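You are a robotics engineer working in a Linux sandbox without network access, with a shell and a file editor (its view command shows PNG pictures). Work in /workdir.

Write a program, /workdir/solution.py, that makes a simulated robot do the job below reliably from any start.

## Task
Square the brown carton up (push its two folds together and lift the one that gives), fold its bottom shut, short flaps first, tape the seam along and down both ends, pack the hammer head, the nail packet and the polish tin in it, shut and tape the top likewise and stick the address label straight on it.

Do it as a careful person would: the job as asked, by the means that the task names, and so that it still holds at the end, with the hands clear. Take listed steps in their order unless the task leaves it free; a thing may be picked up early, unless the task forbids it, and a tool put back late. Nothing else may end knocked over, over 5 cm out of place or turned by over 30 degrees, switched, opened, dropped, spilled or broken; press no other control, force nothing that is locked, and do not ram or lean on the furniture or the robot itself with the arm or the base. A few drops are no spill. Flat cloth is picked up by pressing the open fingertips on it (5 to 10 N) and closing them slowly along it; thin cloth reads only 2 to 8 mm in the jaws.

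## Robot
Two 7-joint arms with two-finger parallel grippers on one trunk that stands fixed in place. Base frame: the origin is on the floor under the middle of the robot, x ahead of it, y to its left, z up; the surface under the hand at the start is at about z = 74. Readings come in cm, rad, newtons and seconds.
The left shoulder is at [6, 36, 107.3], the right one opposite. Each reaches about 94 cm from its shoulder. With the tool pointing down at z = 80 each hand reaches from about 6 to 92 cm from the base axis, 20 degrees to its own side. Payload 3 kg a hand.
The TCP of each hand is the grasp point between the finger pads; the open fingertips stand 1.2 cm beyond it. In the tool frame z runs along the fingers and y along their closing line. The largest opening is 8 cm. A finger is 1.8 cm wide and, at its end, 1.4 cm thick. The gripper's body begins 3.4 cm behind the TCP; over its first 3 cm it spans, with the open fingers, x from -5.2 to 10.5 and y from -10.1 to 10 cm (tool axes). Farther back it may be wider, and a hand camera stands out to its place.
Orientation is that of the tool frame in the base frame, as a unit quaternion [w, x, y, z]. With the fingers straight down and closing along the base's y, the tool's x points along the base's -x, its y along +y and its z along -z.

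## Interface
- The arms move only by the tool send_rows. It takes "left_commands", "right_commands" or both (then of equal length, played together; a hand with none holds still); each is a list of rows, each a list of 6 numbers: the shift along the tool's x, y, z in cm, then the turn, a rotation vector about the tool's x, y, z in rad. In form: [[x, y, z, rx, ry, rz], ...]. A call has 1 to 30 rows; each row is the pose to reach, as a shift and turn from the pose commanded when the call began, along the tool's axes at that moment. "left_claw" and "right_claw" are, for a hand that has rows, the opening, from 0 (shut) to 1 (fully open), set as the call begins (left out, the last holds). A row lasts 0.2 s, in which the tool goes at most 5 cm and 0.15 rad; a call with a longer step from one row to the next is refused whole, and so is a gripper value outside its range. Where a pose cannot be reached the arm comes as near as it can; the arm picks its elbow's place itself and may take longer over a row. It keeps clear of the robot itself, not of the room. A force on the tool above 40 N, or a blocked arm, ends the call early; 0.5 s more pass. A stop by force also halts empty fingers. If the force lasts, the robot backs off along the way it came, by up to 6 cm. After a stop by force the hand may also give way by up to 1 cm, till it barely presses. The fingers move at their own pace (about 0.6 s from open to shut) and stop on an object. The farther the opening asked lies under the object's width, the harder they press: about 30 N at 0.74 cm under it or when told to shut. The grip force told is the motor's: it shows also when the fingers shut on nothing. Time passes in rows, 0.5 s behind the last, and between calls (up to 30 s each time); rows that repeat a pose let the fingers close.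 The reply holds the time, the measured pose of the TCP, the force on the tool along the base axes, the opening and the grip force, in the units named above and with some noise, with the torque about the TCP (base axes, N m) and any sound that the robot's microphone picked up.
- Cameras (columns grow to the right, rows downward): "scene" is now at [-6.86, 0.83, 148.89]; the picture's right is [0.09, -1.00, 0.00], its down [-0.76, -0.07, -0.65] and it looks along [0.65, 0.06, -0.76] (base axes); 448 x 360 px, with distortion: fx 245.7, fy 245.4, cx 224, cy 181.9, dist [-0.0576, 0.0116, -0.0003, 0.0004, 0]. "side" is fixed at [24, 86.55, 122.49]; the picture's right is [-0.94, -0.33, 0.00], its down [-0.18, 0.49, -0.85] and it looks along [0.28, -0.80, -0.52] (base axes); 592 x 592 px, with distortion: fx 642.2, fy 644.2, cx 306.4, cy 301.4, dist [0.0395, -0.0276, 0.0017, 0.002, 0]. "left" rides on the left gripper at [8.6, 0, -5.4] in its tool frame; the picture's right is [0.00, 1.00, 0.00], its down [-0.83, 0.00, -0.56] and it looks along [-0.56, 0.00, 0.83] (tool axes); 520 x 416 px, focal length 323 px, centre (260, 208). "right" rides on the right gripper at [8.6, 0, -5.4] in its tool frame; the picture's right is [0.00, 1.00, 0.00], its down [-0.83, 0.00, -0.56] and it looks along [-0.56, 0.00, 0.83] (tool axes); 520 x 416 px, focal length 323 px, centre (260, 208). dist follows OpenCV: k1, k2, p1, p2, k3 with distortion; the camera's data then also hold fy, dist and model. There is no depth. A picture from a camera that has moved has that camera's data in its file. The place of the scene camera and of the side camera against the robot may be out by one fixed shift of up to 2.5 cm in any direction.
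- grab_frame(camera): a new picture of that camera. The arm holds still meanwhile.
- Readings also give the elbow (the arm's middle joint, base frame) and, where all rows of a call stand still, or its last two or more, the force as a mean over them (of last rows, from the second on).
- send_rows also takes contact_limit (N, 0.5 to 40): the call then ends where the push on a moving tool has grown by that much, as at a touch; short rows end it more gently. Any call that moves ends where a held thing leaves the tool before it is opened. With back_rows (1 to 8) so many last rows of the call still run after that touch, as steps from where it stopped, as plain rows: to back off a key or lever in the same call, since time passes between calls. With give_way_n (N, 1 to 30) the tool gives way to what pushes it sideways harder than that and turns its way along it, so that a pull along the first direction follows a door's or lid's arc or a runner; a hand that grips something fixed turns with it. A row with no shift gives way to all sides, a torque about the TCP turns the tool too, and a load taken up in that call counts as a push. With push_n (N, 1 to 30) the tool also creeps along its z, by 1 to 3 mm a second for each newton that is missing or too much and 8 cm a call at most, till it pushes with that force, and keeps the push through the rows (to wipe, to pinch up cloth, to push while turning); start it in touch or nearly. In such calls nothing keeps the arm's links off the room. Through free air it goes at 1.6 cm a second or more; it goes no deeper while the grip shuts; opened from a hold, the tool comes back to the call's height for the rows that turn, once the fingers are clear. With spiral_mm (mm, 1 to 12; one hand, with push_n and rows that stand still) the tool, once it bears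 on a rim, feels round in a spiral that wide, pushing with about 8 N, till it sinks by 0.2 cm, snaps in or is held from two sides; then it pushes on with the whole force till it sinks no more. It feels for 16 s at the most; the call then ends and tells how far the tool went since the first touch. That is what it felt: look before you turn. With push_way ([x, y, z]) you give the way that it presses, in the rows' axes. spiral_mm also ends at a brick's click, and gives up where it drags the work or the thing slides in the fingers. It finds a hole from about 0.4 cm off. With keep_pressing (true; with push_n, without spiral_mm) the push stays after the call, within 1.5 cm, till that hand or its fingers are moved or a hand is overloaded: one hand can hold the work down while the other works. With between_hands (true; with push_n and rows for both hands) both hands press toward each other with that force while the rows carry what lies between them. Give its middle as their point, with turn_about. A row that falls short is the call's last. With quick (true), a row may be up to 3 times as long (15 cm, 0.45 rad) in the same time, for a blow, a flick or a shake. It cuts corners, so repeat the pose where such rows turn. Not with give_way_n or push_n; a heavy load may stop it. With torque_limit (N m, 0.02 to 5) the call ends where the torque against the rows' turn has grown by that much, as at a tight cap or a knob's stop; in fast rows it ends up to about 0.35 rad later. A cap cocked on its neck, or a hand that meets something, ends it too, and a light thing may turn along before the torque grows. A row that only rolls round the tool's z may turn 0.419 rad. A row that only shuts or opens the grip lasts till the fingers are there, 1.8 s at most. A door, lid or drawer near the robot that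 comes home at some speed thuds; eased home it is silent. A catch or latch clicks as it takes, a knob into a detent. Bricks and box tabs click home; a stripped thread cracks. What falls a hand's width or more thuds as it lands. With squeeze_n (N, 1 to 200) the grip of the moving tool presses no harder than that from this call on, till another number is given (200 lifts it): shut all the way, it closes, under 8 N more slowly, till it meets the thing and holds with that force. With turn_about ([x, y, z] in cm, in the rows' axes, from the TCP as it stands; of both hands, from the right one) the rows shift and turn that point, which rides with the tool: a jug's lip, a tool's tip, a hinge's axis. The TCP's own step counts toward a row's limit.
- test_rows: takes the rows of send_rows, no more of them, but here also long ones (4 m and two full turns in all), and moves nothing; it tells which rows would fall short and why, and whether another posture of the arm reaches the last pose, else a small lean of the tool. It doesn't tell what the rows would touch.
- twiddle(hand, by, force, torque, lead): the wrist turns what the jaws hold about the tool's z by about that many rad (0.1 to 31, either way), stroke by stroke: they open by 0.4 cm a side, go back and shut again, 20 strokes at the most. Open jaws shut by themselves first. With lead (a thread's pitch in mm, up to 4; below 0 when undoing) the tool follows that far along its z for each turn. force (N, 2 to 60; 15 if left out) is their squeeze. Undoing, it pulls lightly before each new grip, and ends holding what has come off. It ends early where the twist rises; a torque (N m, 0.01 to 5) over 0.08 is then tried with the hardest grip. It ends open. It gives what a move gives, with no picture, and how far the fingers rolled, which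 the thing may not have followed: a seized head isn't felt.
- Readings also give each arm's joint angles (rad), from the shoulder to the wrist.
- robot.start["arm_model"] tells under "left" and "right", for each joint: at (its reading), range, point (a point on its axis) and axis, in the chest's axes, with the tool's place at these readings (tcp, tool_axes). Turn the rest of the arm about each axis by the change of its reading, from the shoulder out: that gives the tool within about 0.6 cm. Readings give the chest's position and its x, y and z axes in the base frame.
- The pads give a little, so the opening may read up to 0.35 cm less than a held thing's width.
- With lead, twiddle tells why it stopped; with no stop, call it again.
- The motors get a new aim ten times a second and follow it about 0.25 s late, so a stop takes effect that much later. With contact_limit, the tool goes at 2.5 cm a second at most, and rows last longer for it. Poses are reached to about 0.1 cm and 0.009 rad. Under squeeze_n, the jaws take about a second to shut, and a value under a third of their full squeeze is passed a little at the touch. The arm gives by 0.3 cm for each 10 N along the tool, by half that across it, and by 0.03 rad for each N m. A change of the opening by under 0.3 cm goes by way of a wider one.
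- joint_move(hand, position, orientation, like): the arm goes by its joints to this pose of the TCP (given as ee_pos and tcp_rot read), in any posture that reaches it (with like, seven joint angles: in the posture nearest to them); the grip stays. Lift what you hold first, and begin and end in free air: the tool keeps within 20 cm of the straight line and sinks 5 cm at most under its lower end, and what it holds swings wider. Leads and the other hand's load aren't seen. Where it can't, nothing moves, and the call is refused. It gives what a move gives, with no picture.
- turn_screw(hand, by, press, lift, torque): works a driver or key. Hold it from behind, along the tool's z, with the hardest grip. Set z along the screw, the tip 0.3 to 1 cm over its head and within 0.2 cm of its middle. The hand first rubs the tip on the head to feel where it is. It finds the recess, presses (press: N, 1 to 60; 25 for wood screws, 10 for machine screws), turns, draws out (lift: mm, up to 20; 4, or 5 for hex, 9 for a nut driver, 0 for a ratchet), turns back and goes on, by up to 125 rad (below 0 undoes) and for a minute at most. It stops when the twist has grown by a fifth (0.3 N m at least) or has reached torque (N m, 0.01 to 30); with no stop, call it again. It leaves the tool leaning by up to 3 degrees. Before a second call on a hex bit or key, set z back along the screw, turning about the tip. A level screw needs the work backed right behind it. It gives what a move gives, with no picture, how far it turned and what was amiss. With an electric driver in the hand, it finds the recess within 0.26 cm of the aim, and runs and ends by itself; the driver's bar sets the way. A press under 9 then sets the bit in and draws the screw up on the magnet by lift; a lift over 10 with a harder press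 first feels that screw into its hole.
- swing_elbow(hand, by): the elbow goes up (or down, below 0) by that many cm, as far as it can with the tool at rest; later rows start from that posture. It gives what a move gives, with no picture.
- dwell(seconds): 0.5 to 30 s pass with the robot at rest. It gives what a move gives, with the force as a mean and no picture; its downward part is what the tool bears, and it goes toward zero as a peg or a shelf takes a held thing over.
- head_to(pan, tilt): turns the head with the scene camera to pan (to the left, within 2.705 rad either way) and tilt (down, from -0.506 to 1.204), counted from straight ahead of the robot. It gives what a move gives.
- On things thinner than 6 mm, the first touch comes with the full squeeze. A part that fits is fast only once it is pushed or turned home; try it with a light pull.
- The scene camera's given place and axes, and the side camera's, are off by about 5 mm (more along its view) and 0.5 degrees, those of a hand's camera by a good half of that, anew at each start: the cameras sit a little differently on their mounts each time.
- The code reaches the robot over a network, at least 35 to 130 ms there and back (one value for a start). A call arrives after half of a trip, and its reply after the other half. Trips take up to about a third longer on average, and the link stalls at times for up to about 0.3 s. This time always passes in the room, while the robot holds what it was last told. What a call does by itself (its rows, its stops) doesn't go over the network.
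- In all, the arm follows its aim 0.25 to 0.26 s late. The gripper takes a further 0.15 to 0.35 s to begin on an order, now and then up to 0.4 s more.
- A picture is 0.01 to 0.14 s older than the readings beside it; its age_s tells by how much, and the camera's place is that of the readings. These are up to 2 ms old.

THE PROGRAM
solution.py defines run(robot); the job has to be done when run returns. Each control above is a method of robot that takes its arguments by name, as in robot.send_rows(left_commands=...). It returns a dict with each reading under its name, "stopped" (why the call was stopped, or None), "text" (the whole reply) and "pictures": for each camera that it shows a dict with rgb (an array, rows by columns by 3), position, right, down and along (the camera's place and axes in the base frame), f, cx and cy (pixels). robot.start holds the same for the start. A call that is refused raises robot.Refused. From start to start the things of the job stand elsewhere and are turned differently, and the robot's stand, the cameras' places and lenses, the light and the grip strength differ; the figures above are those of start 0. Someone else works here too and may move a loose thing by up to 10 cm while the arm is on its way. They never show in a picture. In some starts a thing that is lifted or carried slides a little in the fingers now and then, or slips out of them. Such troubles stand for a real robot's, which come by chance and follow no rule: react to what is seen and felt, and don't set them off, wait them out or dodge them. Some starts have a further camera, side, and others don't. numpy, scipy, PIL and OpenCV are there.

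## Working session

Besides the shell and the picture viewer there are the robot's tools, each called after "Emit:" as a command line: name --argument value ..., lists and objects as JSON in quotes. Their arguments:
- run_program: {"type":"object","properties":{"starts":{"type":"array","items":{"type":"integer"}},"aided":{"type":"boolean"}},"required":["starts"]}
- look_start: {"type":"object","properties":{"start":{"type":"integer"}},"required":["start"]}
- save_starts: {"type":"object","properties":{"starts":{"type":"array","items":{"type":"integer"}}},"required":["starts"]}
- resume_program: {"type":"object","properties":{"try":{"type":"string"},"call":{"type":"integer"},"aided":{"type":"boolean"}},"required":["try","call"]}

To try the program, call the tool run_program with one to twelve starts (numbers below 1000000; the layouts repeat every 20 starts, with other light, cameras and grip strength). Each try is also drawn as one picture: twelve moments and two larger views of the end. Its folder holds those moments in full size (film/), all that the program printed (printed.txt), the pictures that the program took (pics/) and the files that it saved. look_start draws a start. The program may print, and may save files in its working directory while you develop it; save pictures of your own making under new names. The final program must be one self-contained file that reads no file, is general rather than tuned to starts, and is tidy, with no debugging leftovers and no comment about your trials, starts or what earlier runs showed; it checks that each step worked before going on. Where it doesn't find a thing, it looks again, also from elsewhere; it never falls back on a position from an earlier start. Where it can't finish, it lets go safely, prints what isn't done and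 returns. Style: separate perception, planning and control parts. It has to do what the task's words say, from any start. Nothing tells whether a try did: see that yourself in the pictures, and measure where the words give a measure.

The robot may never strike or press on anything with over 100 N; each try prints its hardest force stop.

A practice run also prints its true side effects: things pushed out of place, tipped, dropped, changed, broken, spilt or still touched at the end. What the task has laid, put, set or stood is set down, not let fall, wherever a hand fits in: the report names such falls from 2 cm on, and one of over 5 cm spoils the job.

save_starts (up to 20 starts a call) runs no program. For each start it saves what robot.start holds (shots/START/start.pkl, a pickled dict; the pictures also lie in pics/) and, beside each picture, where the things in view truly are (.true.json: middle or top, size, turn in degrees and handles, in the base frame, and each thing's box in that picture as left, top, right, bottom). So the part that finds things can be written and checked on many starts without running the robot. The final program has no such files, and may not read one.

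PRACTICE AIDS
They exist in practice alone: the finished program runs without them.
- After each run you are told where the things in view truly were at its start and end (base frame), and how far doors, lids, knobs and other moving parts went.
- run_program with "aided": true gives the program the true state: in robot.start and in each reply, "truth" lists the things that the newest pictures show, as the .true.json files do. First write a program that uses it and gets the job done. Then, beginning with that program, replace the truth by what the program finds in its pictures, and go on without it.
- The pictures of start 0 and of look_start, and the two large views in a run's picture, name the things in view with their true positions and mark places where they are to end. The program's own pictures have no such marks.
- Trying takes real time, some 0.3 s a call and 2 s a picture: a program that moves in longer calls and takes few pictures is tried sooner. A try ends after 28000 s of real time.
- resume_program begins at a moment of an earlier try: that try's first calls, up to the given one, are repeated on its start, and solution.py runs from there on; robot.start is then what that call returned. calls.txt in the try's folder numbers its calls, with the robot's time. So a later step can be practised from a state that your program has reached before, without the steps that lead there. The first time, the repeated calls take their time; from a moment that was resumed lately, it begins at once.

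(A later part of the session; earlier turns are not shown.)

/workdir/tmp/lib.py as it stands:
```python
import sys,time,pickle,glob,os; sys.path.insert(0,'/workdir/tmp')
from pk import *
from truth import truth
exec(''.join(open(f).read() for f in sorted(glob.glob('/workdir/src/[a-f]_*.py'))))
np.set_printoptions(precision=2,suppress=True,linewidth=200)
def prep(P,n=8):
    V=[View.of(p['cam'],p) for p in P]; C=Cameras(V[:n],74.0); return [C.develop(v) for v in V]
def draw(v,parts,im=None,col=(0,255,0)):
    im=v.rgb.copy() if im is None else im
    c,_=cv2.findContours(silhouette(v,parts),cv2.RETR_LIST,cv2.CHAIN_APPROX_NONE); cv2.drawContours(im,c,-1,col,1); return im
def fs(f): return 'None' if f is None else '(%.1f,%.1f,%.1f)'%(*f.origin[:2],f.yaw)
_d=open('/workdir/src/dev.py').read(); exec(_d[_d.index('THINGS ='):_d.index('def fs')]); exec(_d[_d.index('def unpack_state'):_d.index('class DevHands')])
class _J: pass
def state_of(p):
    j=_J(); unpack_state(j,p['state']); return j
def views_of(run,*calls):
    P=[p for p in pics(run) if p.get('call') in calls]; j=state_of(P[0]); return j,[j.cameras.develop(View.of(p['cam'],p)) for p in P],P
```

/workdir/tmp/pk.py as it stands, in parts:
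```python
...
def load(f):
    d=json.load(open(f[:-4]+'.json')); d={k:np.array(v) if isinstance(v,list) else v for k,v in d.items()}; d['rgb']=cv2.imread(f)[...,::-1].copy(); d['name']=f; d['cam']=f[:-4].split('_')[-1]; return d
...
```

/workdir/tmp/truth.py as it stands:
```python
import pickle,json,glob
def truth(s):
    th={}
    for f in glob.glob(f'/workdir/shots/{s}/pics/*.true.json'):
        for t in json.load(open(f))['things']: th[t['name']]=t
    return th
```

```bash
cd /workdir && sed -n 1,300p src/f_job.py
```

```text
# ======================================================================================================
# The job
# ======================================================================================================

def check(condition, complaint):
    if not condition:
        raise Trouble(complaint)


class Job:
    """The steps of the job, each of which looks first, acts and then checks its result."""

    def __init__(self, robot):
        self.hands = Hands(robot)
        self.first_views = [View.of(hand, picture) for hand, picture in robot.start['pictures'].items() if hand in SIDE]
        self.arms = {hand: Arm(robot.start['arm_model'][hand], vec(*robot.start['chest position'])) for hand in SIDE}
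        self.cameras = self.table = self.site = self.carton = None
        self.pinning = False    # whether the left hand is holding the flaps down
        self.places = {}        # the frame of each thing that lies on the table
        self.held = None        # the hand that carries something, that thing and the pose for putting it back
        self.rests = {}         # where each thing lay that was taken up and is not back yet

    def steps(self):
        return [('find the things', self.survey),
                ('lay the flat carton in a free place', self.lay_out),
                ('square the carton up', self.square_up),
                ('stand the carton on its top', self.stand_up),
                ('fold the short bottom flaps', self.fold_short_flaps),
                ('turn the seam into reach', self.spin),
                ('shut and tape the bottom', self.shut_and_tape),
                ('turn the carton upright', self.overturn),
                ('spread the long top flaps', self.splay),
                *[(f'pack the {item.name}', lambda item=item: self.pack(item)) for item in ITEMS],
                ('fold the short top flaps', self.fold_short_flaps),
                ('shut and tape the top', self.shut_and_tape),
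                ('stick the label on', self.label)]

    # ---- looking

    @property
    def height(self):
        """The height at which the hands pass over the carton and the small things."""
        return max([TABLE_HEIGHT + FEEDER_TOP] + [part[:, 2].max() for part in (self.carton.bulk if self.carton else ())]) + HEADROOM

    def view(self, hand):
        return self.cameras.develop(self.hands.view(hand))

    def parts(self, *leaving_out):
        """The parts of all that is on the table, but for some things."""
        parts = [part for thing, place in self.places.items() if thing not in leaving_out for part in place.place(thing.bulk)]
        return parts + (self.carton.bulk if self.carton and FLAT not in leaving_out else [])

    def photograph(self, viewpoints):
        views = []
        for numbers in viewpoints:
            poses = self.for_free_hands(survey_poses(*numbers))
            self.hands.travel(self.height, BASE.moved(TABLE_HEIGHT * EZ), FULL_OPENING, hold=3, **poses)
            views += [self.hands.view(hand) for hand in poses]
        return views

    def for_free_hands(self, poses):
        return {hand: pose for hand, pose in poses.items() if hand == 'right' or not self.pinning}

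    def find(self, thing, views, reach=None):
        """Look for a thing in some views, within a reach of its last place or anywhere, and note where it is."""
        allowed = on_table(self.table) & (within(self.places[thing], reach) if reach else True)
        arguments = (views, TABLE_HEIGHT, self.parts(thing), allowed)
        found = (find_feeder(*arguments) if thing is FEEDER else find_flat(*arguments, self.places.get(FLAT)) if thing is FLAT
                 else find_thing(thing, *arguments))
        if found:
            self.places[thing] = found
        return found

    def find_again(self, thing, views):
        """Look for a thing near its last place, and then all over the table."""
        found = self.find(thing, views, 14)
        for viewpoints in (SURVEY, SECOND_SURVEY):
            if not found:
                views = views + [self.cameras.develop(view) for view in self.photograph(viewpoints)]
                found = self.find(thing, views)
        check(found, f'the {thing.name} is not to be seen')
        return found

    def look_out(self):
        """Views from opposite corners of the site, by the hands that are free."""
        poses = self.for_free_hands(lookout_poses())
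        self.hands.travel(self.height, lookout_frame(self.site), FULL_OPENING, hold=3, **poses)
        for hand in poses:
            self.hands.unwind(hand)
        return [self.view(hand) for hand in poses]

    def look_at_carton(self, *alternatives):
        """Find the carton as it should be, or else in one of some other states; returns the views."""
        guesses, views = (self.carton, *alternatives), self.look_out()
        known = hand_parts(self.hands.pose('left'), self.hands.width('left')) if self.pinning else ()
        found = find_carton(views, guesses, known)
        if not found:
            views += [self.cameras.develop(view) for view in self.photograph(SURVEY)]
            found = find_carton(views, guesses, known)
        check(found, 'the carton does not look as it should')
        self.carton = found
        return views

    def survey(self):
        views, wanted = list(self.first_views), (LEAFLET, FEEDER, GUN, FLAT, TIN, PACKET, HAMMER)
        for viewpoints in (SURVEY, SECOND_SURVEY):
            views += self.photograph(viewpoints)
            self.cameras, self.places = Cameras(views, TABLE_HEIGHT), {}
            developed = [self.cameras.develop(view) for view in views]
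            self.table = find_table(developed, TABLE_HEIGHT)
            missing = [thing.name for thing in wanted if not self.find(thing, developed)]
            if not missing:
                break
        check(not missing, 'not found: ' + ', '.join(missing))

    def choose_site(self, work, yaws):
        """The best frame for some work: clear of what must stay put and, if that can be, of the items and near the carton."""
        near = self.carton.frame if self.carton else self.places[FLAT]
        items = [Obstacles(place.place(item.parts)) for item, place in self.places.items() if item in ITEMS]

        def cost(frame):
            return 0.005 * frame.gap(near) + 0.1 * sum(item.clearance(frame.to_base(work.low_space)) < 1 for item in items)

        self.site = work.best_frame(self.arms, Obstacles(self.parts(FLAT, *ITEMS)), self.table, yaws, cost)

    # ---- handling loose things

    def make_way(self, hand, goal):
        """Park the other hand if it stands near the way to a goal."""
        other, = set(SIDE) - {hand}
        if not self.pinning and SIDE[hand] * (goal[0] - self.hands.aim[other][0])[1] < 34:
            self.hands.travel(self.height, **{other: (vec(44, 54 * SIDE[other], TABLE_HEIGHT + 35), upright())})

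    def approach(self, thing, plan, height=13.0):
        """Bring a hand over a thing until it has seen it stay in place. plan() gives the hand, its pose and maybe more."""
        for _ in range(4):
            hand, pose, *more = plan()
            before = self.places[thing]
            self.make_way(hand, pose)
            over = shifted(pose, height * EZ)
            self.hands.travel(self.height, opening=FULL_OPENING, hold=3, **{hand: over})
            now = self.find_again(thing, [self.view(hand)]).nearest_turn(before, min(thing.period, 180) if thing in ITEMS else 360)
            if before.gap(now) < 1.2 and abs(now.yaw - before.yaw) < 10 and np.allclose(self.hands.aim[hand][0], over[0], atol=1):
                return hand, now.pose(before.local_pose(pose)), *more
        raise Trouble(f'the {thing.name} does not stay in one place')

    def take(self, thing, hand, pose, width, opening):
        self.hands.go(hand, shifted(pose, 4.5 * EZ), opening=opening)
        check(not self.hands.touch(hand, pose, 6, step=0.6), f'the fingers met something beside the {thing.name}')
        self.hands.grip(hand, 0)
        check(abs(self.hands.width(hand) - width) < 0.6, f'the {thing.name} is not in the fingers')
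        self.held = hand, thing, self.rests.setdefault(thing, self.places[thing]).pose(self.places[thing].local_pose(pose))

    def set_down(self, hand, pose):
        """Lower what a hand holds until it, or the hand, is borne, and let go."""
        self.hands.touch(hand, shifted(pose, -1.5 * EZ), 3)
        self.hands.grip(hand, self.hands.width(hand) + 1.0, 4)
        self.held = None
        self.hands.shift(hand, 14 * EZ)

    def put_back(self):
        hand, thing, pose = self.held
        self.hands.go(hand, shifted(pose, 18 * EZ), shifted(pose, 2.5 * EZ), hold=3)
        self.set_down(hand, pose)
        self.places[thing] = self.rests.pop(thing)

    def drag(self, item, good):
        """Drag an item under the fingertips to a good place."""
        def plan():
            found = plan_drag(item, self.places[item], Obstacles(self.parts(item)), self.table, self.arms, good)
            check(found, f'there is no free place for the {item.name}')
            return found

        hand, pose, shift = self.approach(item, plan)
        self.hands.go(hand, shifted(pose, 0.8 * EZ), opening=0)
        self.hands.push(8, **{hand: []})
        self.hands.push(8, step=1.0, hold=2, **{hand: [shifted(self.hands.aim[hand], shift)]})
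        self.hands.shift(hand, 3 * EZ, 13 * EZ)
        self.hands.grip(hand, FULL_OPENING)
        self.places[item] = Frame(self.places[item].origin + shift, self.places[item].yaw)
        self.find_again(item, [self.view(hand)])

    def clear_away(self, space):
        """Drag the items out of a space (points); returns how many drags that took."""
        def room(item, place):
            return Obstacles(place.place(item.parts)).clearance(space)

        for drags in range(6):
            in_the_way = [item for item in ITEMS if item in self.places and room(item, self.places[item]) < 1.0]
            if not in_the_way:
                return drags
            item = min(in_the_way, key=lambda item: -self.places[item].gap(self.site))
            fixed = Obstacles(self.parts(FLAT, item))
            self.drag(item, lambda places: [grasp and room(item, place) > 2.2
                                            for place, grasp in zip(places, plan_grasps(item, places, fixed, self.arms))])
        raise Trouble('the items stay in the way')

    # ---- squaring up

    def lay_out(self):
        work = squaring_work()
        self.choose_site(work, (-15, -10, -5, 0))
        for _ in range(5):
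            flat = self.places[FLAT]
            turn = wrap(self.site.yaw - flat.yaw)
            in_place = flat.gap(self.site) < 0.9 and abs(turn) < 3
            goal = flat if in_place else Frame(self.site.origin, flat.yaw + np.clip(turn, -100, 100))
            way, swept = plan_slide(flat, goal, self.parts(FLAT, *ITEMS), self.parts(FLAT, LEAFLET, FEEDER, GUN), self.table)
            self.clear_away(np.vstack([swept, self.site.to_base(work.low_space)]))
            if self.find_again(FLAT, self.look_out()).gap(flat) > 1.2:
                continue
            if in_place:
                return
            self.slide(self.places[FLAT], way)
            self.find_again(FLAT, self.look_out())
        raise Trouble('the flat carton did not follow the fingers')

    def slide(self, flat, way):
        hands = self.hands
        hands.travel(self.height, flat, 2.5, **sliding_poses(way[-1].yaw - flat.yaw, 2.2))
        hands.push(8, left=[], right=[])
        for first in range(0, len(way), 20):
            grip, part = {hand: flat.local_pose(hands.aim[hand]) for hand in SIDE}, way[first:first + 20]
            hands.push(8, step=2.0, swing=0.1, hold=2, **together(*[held_at(frame, grip) for frame in part]))
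            flat = self.places[FLAT] = part[-1]

    def square_up(self):
        """Push the folds together, lift the right one, and bend the walls past square, since they spring back."""
        hands, flat = self.hands, self.places[FLAT]
        hands.travel(self.height, flat, 4.8, **fold_grip(1.1, 0.8))
        hands.move(flat, step=0.4, **together(fold_grip(1.1), fold_grip(0.5)))
        hands.move(flat, step=0.15, hold=3, **together(fold_grip(-0.3)))
        check(3 < hands.load('left', 'right') < 22, 'the folds are not between the fingers')
        hands.shift('right', 1.2 * EZ, step=0.3)
        hands.move(flat, step=0.1, hold=5, **together(opening_poses(*OPENING[0, :-1], 1.25)))
        hands.move(flat, step=0.15, **together(opening_poses(*OPENING[0])))
        hands.move(flat, hold=3, **opening_way(OPENING[:4]))
        check(1.5 < hands.load('left', 'right') < 11, 'the fold did not give')
        del self.places[FLAT]
        self.carton = Carton(flat.moved(LYING_PLACE), (88,))
        hands.move(flat, hold=3, **opening_way(OPENING[3:]))
        hands.wait(25)
        hands.move(flat, hold=3, **opening_way(EASING))
        hands.move(step=0.6, **{hand: [shifted(hands.aim[hand], flat.axes @ by)] for hand, by in (('left', (0, 5, 3)), ('right', (0, -6, 0)))})
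        self.look_at_carton()
        check(72 < self.carton.bends[0] < 105, 'the carton is not square')

    def turn_over(self, grip, start, end, heights, opening):
        """Squeeze the carton between the hands, turn it as grip says at some heights and set it down; start and end lie at its middle."""
        hands, squeeze = self.hands, -0.5
        hands.travel(self.height, start, opening, **grip(0, 1.8))
        hands.move(start, step=0.3, hold=3, **together(grip(0, squeeze)))
        check(6 < hands.load('left', 'right') < 25, 'the carton is not between the hands')
        frames = [start.toward(end, share) for share in np.linspace(0, 1, len(heights))]
        hands.move(step=1.5, swing=0.1, hold=2, **together(*[
            held_at(Frame(vec(*frame.origin[:2], TABLE_HEIGHT + height), frame.yaw), grip(share, squeeze))
            for frame, share, height in zip(frames, np.linspace(0, 1, len(heights)), heights)]))
        hands.move(end.moved(EZ), step=1.5, **together(grip(1, squeeze)))
        hands.move(end, step=0.4, hold=2, **together(grip(1, squeeze)))
        hands.move(end, step=0.6, **together(grip(1, 1.0), held_at(Frame(5 * EZ), grip(1, 2.5))))

    def stand_up(self):
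        shares = np.linspace(0, 1, 10)
        end = self.site.moved(STANDING_PLACE)
        self.turn_over(standing_grip, self.carton.frame.moved(FLANK * EZ), end.moved(BOTTOM_UP.middle * EZ),
                       FLANK + 1 + 4.3 * shares + 3 * sin(180 * shares), 4.4)
        self.carton = Carton(end.moved(turn=-90), (0, 0, 0), BOTTOM_UP)
        self.look_at_carton()

    def overturn(self):
        self.turn_over(overturning_grip, self.carton.frame.moved(BOTTOM_UP.middle * EZ), self.site.moved((UPRIGHT.middle + 0.1) * EZ),
                       17.5 - 2.5 * np.linspace(0, 1, 21) ** 3, FULL_OPENING)
        self.carton = Carton(self.site, (0, 0, 0), UPRIGHT)
        self.look_at_carton()

    # ---- folding

    def sweep(self, poses, *keys, **options):
        """Move through poses(angle, reach) for some (angle, reach) keys."""
        return self.hands.move(self.carton.frame, step=1.0, hold=2, **options, **together(*[poses(*key) for key in keys]))

    def fold_short_flaps(self):
        """Bend the short flaps far past level and hold them, so that they stay level when let go."""
        def poses(angle, reach):
            return short_flap_poses(self.carton.stance, angle, reach)

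        self.hands.travel(self.height, self.carton.frame, FULL_OPENING, **poses(-15, 5.5))
        self.sweep(poses, (0, 5), (30, 4.5), (60, 4), (90, 3.3), (110, 3.2), (128, 3.2))
        for angle in range(136, 169, 8):
            self.sweep(poses, (angle, 3.2))
            if self.hands.load('left', 'right') > 12:
                break
        self.hands.wait(15)
        self.sweep(poses, (110, 3), (70, 3), (30, 5))
        self.hands.move(**{hand: [shifted(self.hands.aim[hand], by) for by in ((0, 0, 5), (0, 10 * side, 8))] for hand, side in SIDE.items()})
        self.carton = replace(self.carton, bends=self.carton.bends[:2] + (90,))
        self.look_at_carton()
```

```bash
cd /workdir && sed -n 300,600p src/f_job.py
```

```text
    def spin(self):
        """Turn the carton on the table by one of its long flaps."""
        work = seam_work()
        self.choose_site(work, (-5, 0, 5, 10))
        hands, start, end = self.hands, self.carton.frame, self.site
        swept = [start.toward(end, share).to_base(cloud([box((-END, END), (-FLANK, FLANK), (1,))])) for share in np.linspace(0, 1, 9)]
        if self.clear_away(np.vstack([*swept, end.to_base(work.low_space)])):
            self.look_at_carton()
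            start = self.carton.frame
        self.make_way('left', start.pose(flap_pinch(10)))
        hands.travel(self.height, start, 4, left=flap_pinch(10))
        check(not hands.touch('left', flap_pinch(5.1), 4, start), 'the fingers met the flap')
        hands.grip('left', 0)
        check(0.1 < hands.width('left') < 1, 'the flap is not in the fingers')
        hands.go('left', *[start.toward(end, share).pose(flap_pinch(5.1)) for share in np.linspace(0, 1, 9)], swing=0.08, hold=2)
        hands.grip('left', 3.2, 4)
        self.carton = replace(self.carton, frame=end)
        self.look_at_carton()
        check(abs(self.carton.frame.yaw - end.yaw) < 10, 'the carton did not turn with its flap')

    def splay(self):
        """Bend the long flaps outward until they stay level, so that a hand can reach deep into the carton."""
        self.hands.travel(self.height, self.carton.frame, 4, **splaying_poses(10, 9))
        self.sweep(splaying_poses, (10, 6), (-10, 5.5), (-30, 5), *[(angle, 4.2) for angle in range(-50, -156, -15)])
        self.hands.wait(10)
        self.sweep(splaying_poses, *[(angle, 4.5) for angle in range(-140, -49, 15)], (-40, 9))
        self.carton = replace(self.carton, bends=(-92, -92, 0))
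        self.look_at_carton()
        check(max(self.carton.bends[:2]) < -70, 'the long flaps did not stay spread')

    def fold_long_flaps(self, *which):
        """Raise the long flaps on the sides of some hands if they are spread, fold them and hold them down."""
        def raising(*key):
            return {hand: raising_poses(*key)[hand] for hand in which}

        def folding(*key):
            return {hand: long_flap_poses(self.carton.stance, *key)[hand] for hand in which}

        start = min(bend for hand, bend in zip(SIDE, self.carton.bends) if hand in which)
        if start < -50:
            self.hands.travel(self.height, self.carton.frame, 4, **raising(-102, 8))
            self.sweep(raising, *[(angle, np.interp(angle, (-75, -40), (6.4, 5.5))) for angle in np.linspace(-102, 8, 9)])
            self.hands.wait(5)
            self.sweep(raising, (-15, 5.5), (-35, 5.5), (-45, 8.5))
        start = np.clip(start, -20, 0) - 22
        self.hands.travel(self.height, self.carton.frame, 1.0, **folding(start, 9))
        self.sweep(folding, (start, 5.5))
        jammed = self.sweep(folding, (-10, 5.5), (15, 5), (30, 5), (45, 5), (60, 5), (75, 4.6), limits={'contact_limit': 16})
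        check(not jammed, 'the long flaps catch on the short ones')
        self.sweep(folding, (85, 4.2), (93, 4))
        self.hands.wait(10)

    def shut_long_flaps(self):
        """Fold both long flaps, and end with the left hand pressing on both, astride the seam."""
        hands, frame, stance = self.hands, self.carton.frame, self.carton.stance

        def straddle(*key):
            return {'left': straddling_pose(stance, *key)}

        if self.carton.bends[0] < -50:
            # The contents keep the short flaps from being creased enough to stay level, so one hand holds them down.
            hands.travel(self.height, frame, FULL_OPENING, left=holding_pose(3))
            hands.go('left', holding_pose(-0.7), frame=frame, step=0.8)
            self.fold_long_flaps('right')
            hands.push(12, keep=True, right=[])
            hands.shift('left', (0, 1, 3), (0, 9, 10), frame=frame)
            self.fold_long_flaps('left')
        else:
            self.fold_long_flaps('left', 'right')
            hands.push(12, keep=True, right=[])
        hands.go('left', *[long_flap_poses(stance, *key)['left'] for key in ((60, 5), (30, 5), (0, 6), (-10, 8))], frame=frame, step=1.0)
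        hands.travel(frame.origin[2] + stance.top + 10, frame, STRADDLE_OPENING, **straddle(-10, 8))
        self.sweep(straddle, (-5, 6), (20, 5.2), (40, 5), (60, 4.5), (75, 4.2), (88, 3.8))
        self.pin()
        check(abs(frame.to_local(hands.pose('left')[0])[2] - straddle(90, 3.8)['left'][0][2]) < 0.7, 'the long flaps do not lie flat')
        hands.shift('right', (1, -1, 3), (3, -8, 8), frame=frame)
        self.carton = replace(self.carton, bends=SHUT)

    def pin(self):
        self.hands.push(17, keep=True, left=[])
        self.pinning = True

    # ---- taping

    def roller(self):
        """Where the right hand means the gun's roller to be, in the carton's frame."""
        position, axes = self.carton.frame.local_pose(self.hands.aim['right'])
        return position + axes @ ROLLER_IN_HAND

    def roll(self, *keys, force=None, way=None, **options):
        """Take the roller through (x, z, tilt) keys, pressing along a way if a force is given."""
        poses, frame = [roller_pose(*key) for key in keys], self.carton.frame
        if force:
            return self.hands.push(force, unit(way), frame, **{'step': 0.5, 'hold': 3, **options}, right=poses)
        return self.hands.go('right', *poses, frame=frame, **{'step': 0.4, 'swing': 0.05, 'hold': 4, **options})

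    def drag_on_roller(self):
        return (self.carton.frame.axes.T @ self.hands.force('right'))[0]

    def roll_along_wall(self, end, *keys):
        """Feel for the far (1) or the near (-1) wall and press the roller along it through (z, tilt) keys; returns the wall's x."""
        met = self.hands.touch('right', roller_pose(self.roller()[0] - 3.2 * end, *keys[0]), 2.5, self.carton.frame, 0.25)
        check(met, 'the roller does not meet the wall')
        touching, depth = self.roller()[0], TAPE_PRESSURE * roller_give(keys[0][1])
        for z, tilt in keys:
            for _ in range(4):
                self.roll((touching - end * depth, z, tilt))
                missing = TAPE_PRESSURE - end * self.drag_on_roller()
                if abs(missing) < 1.0 or missing > 0 and depth == MOST_GIVE:
                    break
                depth = min(depth + missing * roller_give(tilt), MOST_GIVE)
            check(3 < end * self.drag_on_roller() < 9, 'the roller does not bear on the wall')
        return touching - end * ROLLER_RADIUS

    def tape_far_end(self):
        """Roll up the far wall and over its edge; returns the edge's x."""
        top, low = self.carton.stance.top, leg_end(self.carton.stance)
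        self.roll(*taping_keys(self.carton.stance)[:3], step=4, swing=0.12)
        edge = self.roll_along_wall(1, (low, FAR_TILT), (low + 1.3, FAR_TILT), (low + 2.6, FAR_TILT), (top - 0.6, TOP_TILT))
        self.roll((self.roller()[0], top + 0.5, TOP_TILT), (edge + 0.1, top + 1.3, TOP_TILT), (edge, top + 1.8, TOP_TILT))
        for inward in (0.5, 1.0, 1.6):
            self.roll((self.roller()[0], top + 2, TOP_TILT), (edge - inward, top + 2, TOP_TILT), (edge - inward, top + 1.5, TOP_TILT), hold=1)
            self.roll((edge - inward, top + 1.5, TOP_TILT), force=7, way=-EZ, hold=6)
            if self.drag_on_roller() < 1.8:
                return edge
        raise Trouble('the roller does not get over the far edge')

    def roll_on_top(self, x, tilt):
        self.roll((x, self.roller()[2], tilt), force=7, way=-EZ)
        check(abs(self.drag_on_roller()) < 3.5 and abs(self.roller()[2] - ROLLER_RADIUS - self.carton.stance.top) < 2, 'the roller does not run on the seam')

    def tape_seam(self, edge):
        """Roll to the near edge; on the way the left hand moves aside. Returns the height of the roller's middle on the lid."""
        for x in (7.5, 5):
            self.roll_on_top(x, TOP_TILT)
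        level, way = self.roller()[2] + 0.2, steadying_way(self.carton.stance)
        if self.carton.frame.to_local(self.hands.aim['left'][0])[1] < 3:
            self.hands.go('left', *way, frame=self.carton.frame, step=2)
            self.pin()
        for x, tilt in ((-3, -20), (edge + 1.2, EDGE_TILT)):
            self.roll_on_top(x, tilt)
        return level

    def tape_near_end(self, edge, level):
        """Roll off the near edge and down the wall, and tip the gun up until its blade cuts the tape."""
        top, low, clear = level - ROLLER_RADIUS, leg_end(self.carton.stance), edge - ROLLER_RADIUS - 0.8
        self.roll((edge - 0.6, self.roller()[2], EDGE_TILT), (clear, self.roller()[2], EDGE_TILT - 8), (clear, top - 1.4, NEAR_TILT))
        wall = self.roll_along_wall(-1, *[(z, NEAR_TILT) for z in (top - 1.4, top - 0.7, low + 2, low + 0.3)])
        self.roll((self.roller()[0], low + 1, -55))
        for tilt in (-45, -41, -38, -35, -32):
            self.hands.go('right', cutting_pose(wall + 0.3, low + 1, tilt), frame=self.carton.frame, step=0.5, swing=0.05, hold=2)
            if self.hands.heard('snap'):
                break
        check(self.hands.heard('snap'), 'the tape was not cut')
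        self.roll(*taping_keys(self.carton.stance)[-3:], step=3, swing=0.12, hold=1)

    def run_gun(self):
        self.look_at_carton()
        hand, pose = self.approach(GUN, lambda: ('right', self.places[GUN].pose(GUN_GRASP)), 17)
        self.take(GUN, hand, pose, GUN_HANDLE, 4.8)
        self.hands.shift(hand, 2 * EZ, (10 + self.carton.stance.top) * EZ, hold=3)
        self.view('right')
        near_edge = self.tape_far_end() - 2 * END
        self.tape_near_end(near_edge, self.tape_seam(near_edge))
        self.put_back()

    def shut_and_tape(self):
        if self.carton.bends == SHUT:
            self.hands.travel(self.height, self.carton.frame, STRADDLE_OPENING, left=shifted(straddling_pose(self.carton.stance, 90, 3.8), 0.6 * EZ))
            self.pin()
        else:
            self.shut_long_flaps()
        self.persist('run the tape gun over the seam', self.run_gun, self.free_hand)
        self.hands.shift('left', (0, 2, 4), frame=self.carton.frame)
        self.pinning = False
        views = self.look_at_carton()
        for end in (1, -1):
            self.hands.travel(self.height, self.carton.frame, hold=3, right=end_viewpoint(self.carton.stance, end))
            views.append(self.view('right'))
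        seam, legs = measure_tape(views, self.carton)
        self.note('tape', seam, legs)
        check(seam > 0.9 and min(legs) > 3, 'the tape does not run along the seam and down both ends')

    def note(self, *what):
        pass

    # ---- packing

    def pack(self, item):
        hands, frame = self.hands, self.carton.frame

        def grasps(places):
            return plan_grasps(item, places, Obstacles(self.parts(item)), self.arms)

        def plan():
            found, = grasps([self.places[item]])
            check(found, f'no hand gets at the {item.name}')
            return found

        if not grasps([self.places[item]])[0]:
            self.drag(item, grasps)
        hand, pose = self.approach(item, plan)
        self.take(item, hand, pose, item.size[1], grasp_opening(item))
        x, y, yaw = PACKING[item]
        aside = frame.to_local(pose[0])[1]
        height = CARRY_HEIGHT if abs(aside) > 15 else CARRY_HEIGHT + 7
        hands.travel(TABLE_HEIGHT + height, frame, **{hand: (vec(x, np.sign(aside) * 16, height), upright(yaw))})
        hands.go(hand, *[(vec(x, y, z), upright(yaw)) for z in (height, UPRIGHT.top - 1)], frame=frame, step=3, hold=3)
        check(abs(hands.width(hand) - item.size[1]) < 0.6, f'the {item.name} slipped out')
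        self.set_down(hand, frame.pose((vec(x, y, UPRIGHT.top - 3), upright(yaw))))
        del self.places[item]
        hands.shift(hand, 6 * EZ, opening=FULL_OPENING, hold=3)
        self.view(hand)
        self.look_at_carton()

    # ---- labelling

    def label(self):
        hands = self.hands
        hand, _ = self.approach(FEEDER, lambda: ('left', self.places[FEEDER].pose((vec(-4, 0, FEEDER_TOP), upright()))), 11)
        feeder, frame = self.places[FEEDER], self.carton.frame
        around, held = label_scoop()
        hands.travel(TABLE_HEIGHT + 20, feeder, 2.2, left=shifted(around, (-3.5, 0, 0)))
        hands.go('left', around, frame=feeder, step=0.8, hold=2)
        hands.go('left', around, held, frame=feeder, step=0.35, hold=4, opening=0)
        hands.shift('left', (0.3, 0, 2), (1.5, 0, 5), (2, 0, 10), frame=feeder, step=0.5, hold=2)
        self.view('left')
        hands.travel(TABLE_HEIGHT + 22, frame, left=label_laying_pose(5.9, 8))
        hands.go('left', *[label_laying_pose(*key) for key in ((6.3, 5.8), (7.2, 4.5), (7.8, 3.5))], frame=frame, step=0.4, hold=2)
        self.view('left')
        self.view('right')
        hands.travel(self.height, frame, 0, right=shifted(label_pinning_pose(5), (0, -2, 0)))
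        hands.go('right', label_pinning_pose(0.8), frame=frame, step=1.5)
        hands.push(6, keep=True, right=[])
        hands.grip('left', 1.6, 4)
        hands.shift('left', (-1, 0.5, 0), (-2.5, 1.5, 0), (-4, 4, 1), frame=frame, step=0.4)
        hands.shift('right', 4 * EZ, step=1.5)
        hands.travel(self.height, lookout_frame(self.site), FULL_OPENING, left=lookout_poses()['left'])
        for x in (3.3, 1.1, -1.1, -3.3):
            hands.travel(frame.origin[2] + UPRIGHT.top + 5, frame, 1.6, right=tip_at(LABEL_PLACE + vec(x, 0, 0.6), upright()))
            hands.push(6, right=[])
        views = self.look_at_carton()
        frame = self.carton.frame
        label = find_thing(LABEL, views, frame.origin[2] + UPRIGHT.top, (), within(frame, 11))
        check(label, 'the label is not on the carton')
        self.note('label', frame.to_local(label.origin), wrap(label.yaw - frame.yaw, 180))
        check(abs(wrap(label.yaw - frame.yaw, 180)) < 5, 'the label is not straight')

    # ---- trying again

    def persist(self, name, step, recover):
        """Try a step up to three times, with a recovery before each new try."""
        for tried in range(3):
            try:
                if tried:
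                    recover()
                return step()
            except Trouble as trouble:
                print(f'Trying to {name}: {trouble}.')
        raise Trouble(f'three tries to {name} failed')

    def free_hand(self):
        """Put back what a hand still carries."""
        if self.held and self.hands.width(self.held[0]) > 1:
            hand, frame = self.held[0], self.carton.frame
            x, _, z = frame.to_local(self.hands.aim[hand][0])
            self.hands.shift(hand, (np.clip(x / 6, -2, 2), 0, 1), (np.clip(x / 6, -2, 2), 0, max(self.carton.stance.top + 22 - z, 9)), frame=frame, step=2)
            self.put_back()
        self.held = None

    def let_go(self):
        """Put back what a hand still carries and draw both hands out of the work."""
        self.free_hand()
        self.pinning = False
        self.hands.move(step=1.0, **{hand: [shifted(pose, -4 * pose[1][:, 2])] for hand, pose in self.hands.aim.items()})

    def recover(self):
        self.let_go()
        if self.carton and self.carton.stance and max(self.carton.bends[:2]) > 30:
            self.look_at_carton(*[replace(self.carton, bends=bends) for bends in (SHUT, (55, 55, 90))])
        elif self.carton:
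            self.look_at_carton()


def run(robot):
    job = Job(robot)
    steps = job.steps()
    try:
        while steps:
            job.persist(*steps[0], job.recover)
            del steps[0]
    except Trouble:
        print('Not done: ' + '; '.join(name for name, _ in steps) + '.')
        with contextlib.suppress(Trouble):
            job.let_go()
```

```bash
cd /workdir && cat tmp/post.py | head -60; cat tmp/ed.py; ls tmp | head -100
```

```text
exec(open('/workdir/tmp/lib.py').read())
from arm import M,RG,CH,ik
AX={h:unit(np.array(M[h]['axis'])) for h in SIDE}; PT={h:np.array(M[h]['point']) for h in SIDE}
def fkj(h,q):
    m=M[h]; R=np.eye(3); t=np.zeros(3); pts=[]; ax=[]
    Rs=Rotation.from_rotvec(AX[h]*(q-m['at'])[:,None]).as_matrix()
    for i in range(7):
        p=PT[h][i]; pts.append(R@p+t+CH); ax.append(R@AX[h][i]); t=t+R@(p-Rs[i]@p); R=R@Rs[i]
    P=R@np.array(m['tcp'])+t+CH; pts=np.array(pts); ax=np.array(ax)
    return P,R@np.array(m['tool_axes']).T,np.vstack([np.cross(ax,P-pts).T,30*ax.T]),pts
def step(h,q,pose,n=4):
    for _ in range(n):
        P,R,J,pts=fkj(h,q); e=np.r_[pose[0]-P,30*Rotation.from_matrix(pose[1]@R.T).as_rotvec()]
        q=q+J.T@np.linalg.solve(J@J.T+1.0*np.eye(6),e)
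    return q
def dense(way,st=2.0,sw=0.08):
    out=[way[0]]
    for a,b in zip(way,way[1:]):
        r=rotation_between(a[1],b[1]); n=int(max(np.linalg.norm(b[0]-a[0])/st,np.linalg.norm(r)/sw))+1
        out+=[(a[0]+(b[0]-a[0])*t,a[1]@Rotation.from_rotvec(r*t).as_matrix()) for t in np.linspace(0,1,n+1)[1:]]
    return out
def track(h,q,way):
    Q=[]
    for pose in dense(way): q=step(h,q,pose,2); Q.append(q)
    return np.array(Q)
def margin(Q): return np.minimum(Q-RG[:,0],RG[:,1]-Q)
def swivel(h,q,d):
    P,R,J,pts=fkj(h,q)
    for _ in range(int(abs(d)/0.05)):
        J=fkj(h,q)[2]; n=np.linalg.svd(J)[2][-1]
        p0=fkj(h,q)[3]; e=fkj(h,q+1e-3*n)[3][3]-p0[3]; ax=unit(p0[5]-p0[1])
        s=np.sign(np.cross(ax,p0[3]-p0[1])@e); q=step(h,q+0.05*np.sign(d)*s*n,(P,R),2)
    return q
def sub(f,a,b):
    f='/workdir/src/'+{'a':'a_geometry','b':'b_models','c':'c_perception','d':'d_planning','e':'e_control','f':'f_job'}.get(f,f)+'.py'
    s=open(f).read(); assert s.count(a)==1,(f,a[:60],s.count(a)); open(f,'w').write(s.replace(a,b))
def between(f,a,z,b):
    """replace from the start of a up to (not including) z"""
    g='/workdir/src/'+{'a':'a_geometry','b':'b_models','c':'c_perception','d':'d_planning','e':'e_control','f':'f_job'}.get(f,f)+'.py'
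    s=open(g).read(); assert s.count(a)==1,(f,a[:60],s.count(a)); i=s.index(a); k=s.index(z,i+len(a)) if z else len(s); open(g,'w').write(s[:i]+b+s[k:])
arm.py
armb.py
c1.py
cal.py
crop.py
dry.py
dry_a.txt
dry_b.txt
ed.py
edge.py
k1.py
k2.py
k3.py
k4.py
k5.py
lay.py
layouts.pkl
lg.sh
lib.py
looks.py
m.png
m2.png
m3.png
mont.py
o1.txt
o2.txt
pk.py
post.py
pp.py
r1.py
r2.py
sites.py
t1.py
t10.py
t11.py
t12.py
t13.py
t14.py
t2.py
t3.py
t4.py
t5.py
t6.py
t7.py
t8.py
t9.py
truth.py
```

```bash
cd /workdir && python -c "
import pickle,numpy as np
np.set_printoptions(precision=1,suppress=True)
L=pickle.load(open('tmp/layouts.pkl','rb'))
for k in range(20):
    P=L[k]; print(k,P['d'].round(),' '.join('%s(%.0f,%.0f,%.0f)'%(n.split()[-1][:4],*P[n][0],P[n][1]) for n in P if n!='d'))
"; cat tmp/lib.py; cat tmp/pk.py; cat tmp/lg.sh
```

```text
0 [0. 0.] gun(57,-17,10) leaf(77,11,0) head(41,45,-103) pack(51,36,-49) tin(45,-30,-61) feed(65,43,0) cart(51,12,0)
1 [-5.  0.] gun(52,-17,10) leaf(71,12,0) head(38,51,45) pack(40,41,92) tin(44,-34,-21) feed(60,43,0) cart(51,14,-19)
2 [ 5. -5.] gun(62,-22,10) leaf(81,16,-12) head(43,38,-65) pack(53,41,-106) tin(55,-39,10) feed(66,38,-3) cart(52,6,5)
3 [  0. -10.] gun(57,-27,10) leaf(76,2,4) head(56,38,76) pack(43,30,-48) tin(42,-50,-179) feed(66,34,0) cart(58,3,32)
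4 [-5.  0.] gun(52,-17,10) leaf(76,12,-5) head(46,56,118) pack(44,38,-124) tin(60,-32,51) feed(61,39,-16) cart(45,9,30)
5 [5. 5.] gun(62,-12,10) leaf(81,17,1) head(73,36,-160) pack(56,50,142) tin(55,-30,-51) feed(70,48,0) cart(56,17,0)
6 [-10.   5.] gun(47,-12,10) leaf(70,27,-3) head(43,55,115) pack(45,41,-75) tin(34,-32,46) feed(57,50,11) cart(40,16,27)
7 [ -5. -10.] gun(52,-27,10) leaf(72,10,-0) head(46,40,4) pack(42,26,-142) tin(39,-42,47) feed(61,25,-20) cart(41,-5,-25)
8 [5. 0.] gun(62,-17,10) leaf(81,17,-4) head(52,47,-155) pack(48,35,12) tin(62,-35,-135) feed(68,45,31) cart(59,9,-88)
9 [0. 0.] gun(57,-17,10) leaf(77,11,-0) head(37,42,-105) pack(51,43,149) tin(36,-19,102) feed(65,43,0) cart(51,12,0)
10 [15. -5.] gun(72,-22,10) leaf(95,8,-1) head(56,28,-169) pack(64,40,154) tin(60,-40,-24) feed(84,39,4) cart(64,5,23)
11 [ -5. -10.] gun(52,-27,10) leaf(71,2,-1) head(38,30,-101) pack(45,42,58) tin(49,-44,-70) feed(60,33,0) cart(49,2,-64)
12 [-10.  -5.] gun(47,-22,10) leaf(65,-1,1) head(30,38,-22) pack(40,39,-82) tin(42,-39,-160) feed(51,32,3) cart(41,4,22)
13 [-10. -10.] gun(47,-27,10) leaf(68,-5,-3) head(30,27,92) pack(34,43,-155) tin(26,-21,-164) feed(50,31,6) cart(41,1,-25)
14 [-5. -5.] gun(52,-22,16) leaf(72,11,-1) head(34,26,-97) pack(41,39,-44) tin(39,-38,136) feed(57,41,-17) cart(53,11,19)
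15 [-10. -10.] gun(47,-27,10) leaf(68,2,-0) head(35,25,-94) pack(38,38,-172) tin(49,-43,-146) feed(51,36,-17) cart(47,-1,-54)
16 [ -5. -10.] gun(52,-27,10) leaf(73,2,-4) head(36,32,-180) pack(46,44,-56) tin(31,-27,16) feed(64,34,-10) cart(44,11,-97)
17 [-10.  -5.] gun(47,-22,10) leaf(70,6,5) head(39,35,63) pack(48,30,73) tin(45,-38,-171) feed(64,37,-6) cart(37,2,12)
18 [0. 0.] gun(57,-17,10) leaf(77,10,0) head(53,48,-130) pack(49,37,-11) tin(49,-33,-55) feed(71,45,30) cart(50,11,34)
19 [-10. -10.] gun(47,-27,10) leaf(66,1,-0) head(38,39,-84) pack(29,25,-84) tin(34,-46,94) feed(55,33,0) cart(41,2,0)
import sys,time,pickle,glob,os; sys.path.insert(0,'/workdir/tmp')
from pk import *
from truth import truth
exec(''.join(open(f).read() for f in sorted(glob.glob('/workdir/src/[a-f]_*.py'))))
np.set_printoptions(precision=2,suppress=True,linewidth=200)
def prep(P,n=8):
    V=[View.of(p['cam'],p) for p in P]; C=Cameras(V[:n],74.0); return [C.develop(v) for v in V]
def draw(v,parts,im=None,col=(0,255,0)):
    im=v.rgb.copy() if im is None else im
    c,_=cv2.findContours(silhouette(v,parts),cv2.RETR_LIST,cv2.CHAIN_APPROX_NONE); cv2.drawContours(im,c,-1,col,1); return im
def fs(f): return 'None' if f is None else '(%.1f,%.1f,%.1f)'%(*f.origin[:2],f.yaw)
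_d=open('/workdir/src/dev.py').read(); exec(_d[_d.index('THINGS ='):_d.index('def fs')]); exec(_d[_d.index('def unpack_state'):_d.index('class DevHands')])
class _J: pass
def state_of(p):
    j=_J(); unpack_state(j,p['state']); return j
def views_of(run,*calls):
    P=[p for p in pics(run) if p.get('call') in calls]; j=state_of(P[0]); return j,[j.cameras.develop(View.of(p['cam'],p)) for p in P],P
import pickle,glob,cv2,numpy as np,sys,json,os
def load(f):
    d=json.load(open(f[:-4]+'.json')); d={k:np.array(v) if isinstance(v,list) else v for k,v in d.items()}; d['rgb']=cv2.imread(f)[...,::-1].copy(); d['name']=f; d['cam']=f[:-4].split('_')[-1]; return d
def pics(run):
    """hand-camera pictures of a run in order; with stage/truth when the harness saved them"""
    r=glob.glob('/workdir/runs/%s*'%run)[0]
    P=[load(f) for f in sorted(glob.glob(r+'/pics/*.png'),key=lambda f:(int(f.split('/')[-1].split('_')[0]),f)) if 'left' in f or 'right' in f]
    if os.path.exists(r+'/shots.pkl'):
        M=pickle.load(open(r+'/shots.pkl','rb'))
        for p,m in zip(P[::-1],M[::-1]): p.update(m)
    return P
def mont(ims,cols,sc=1,names=None,out='/workdir/tmp/m.png'):
    h=max(i.shape[0] for i in ims); w=max(i.shape[1] for i in ims); T=[]
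    for k,i in enumerate(ims):
        t=np.zeros((h,w,3),np.uint8); t[:i.shape[0],:i.shape[1]]=i[...,::-1] if i.ndim==3 else i[...,None]
        t=cv2.resize(t,None,fx=sc,fy=sc,interpolation=cv2.INTER_CUBIC if sc>1 else cv2.INTER_AREA)
        if names: cv2.putText(t,names[k],(3,14),0,0.45,(0,255,255),1)
        T.append(t)
    while len(T)%cols: T.append(T[0]*0)
    cv2.imwrite(out,np.vstack([np.hstack(T[i:i+cols]) for i in range(0,len(T),cols)]))
def show(P,cols,sc): mont([p['rgb'] for p in P],cols,sc,['%s %s %s'%(p['name'].split('/')[-3][:3],p.get('call',p['name'].split('/')[-1][:-4]),p.get('stage','')) for p in P])
#!/bin/bash
# lg.sh RUN_start from-step [to-step]
awk -v a="$2" -v b="${3:-99}" '/^== /{f=($2>=a && $2<=b)} f' /workdir/runs/$1/log.txt | grep -v ' picture ' | sed -E "s/stopped in row [0-9]+ \(([a-z])[a-z]+ hand\): the force on the tool changed[^[]*(\[[^]]*\])?/TOUCH/; s/the force on the tool passed its limit/FORCE/; s/ \(the readings are from after.*//; s/ send / /; s/  +/ /g; s/heard: //" | cut -c1-${W:-170}
```

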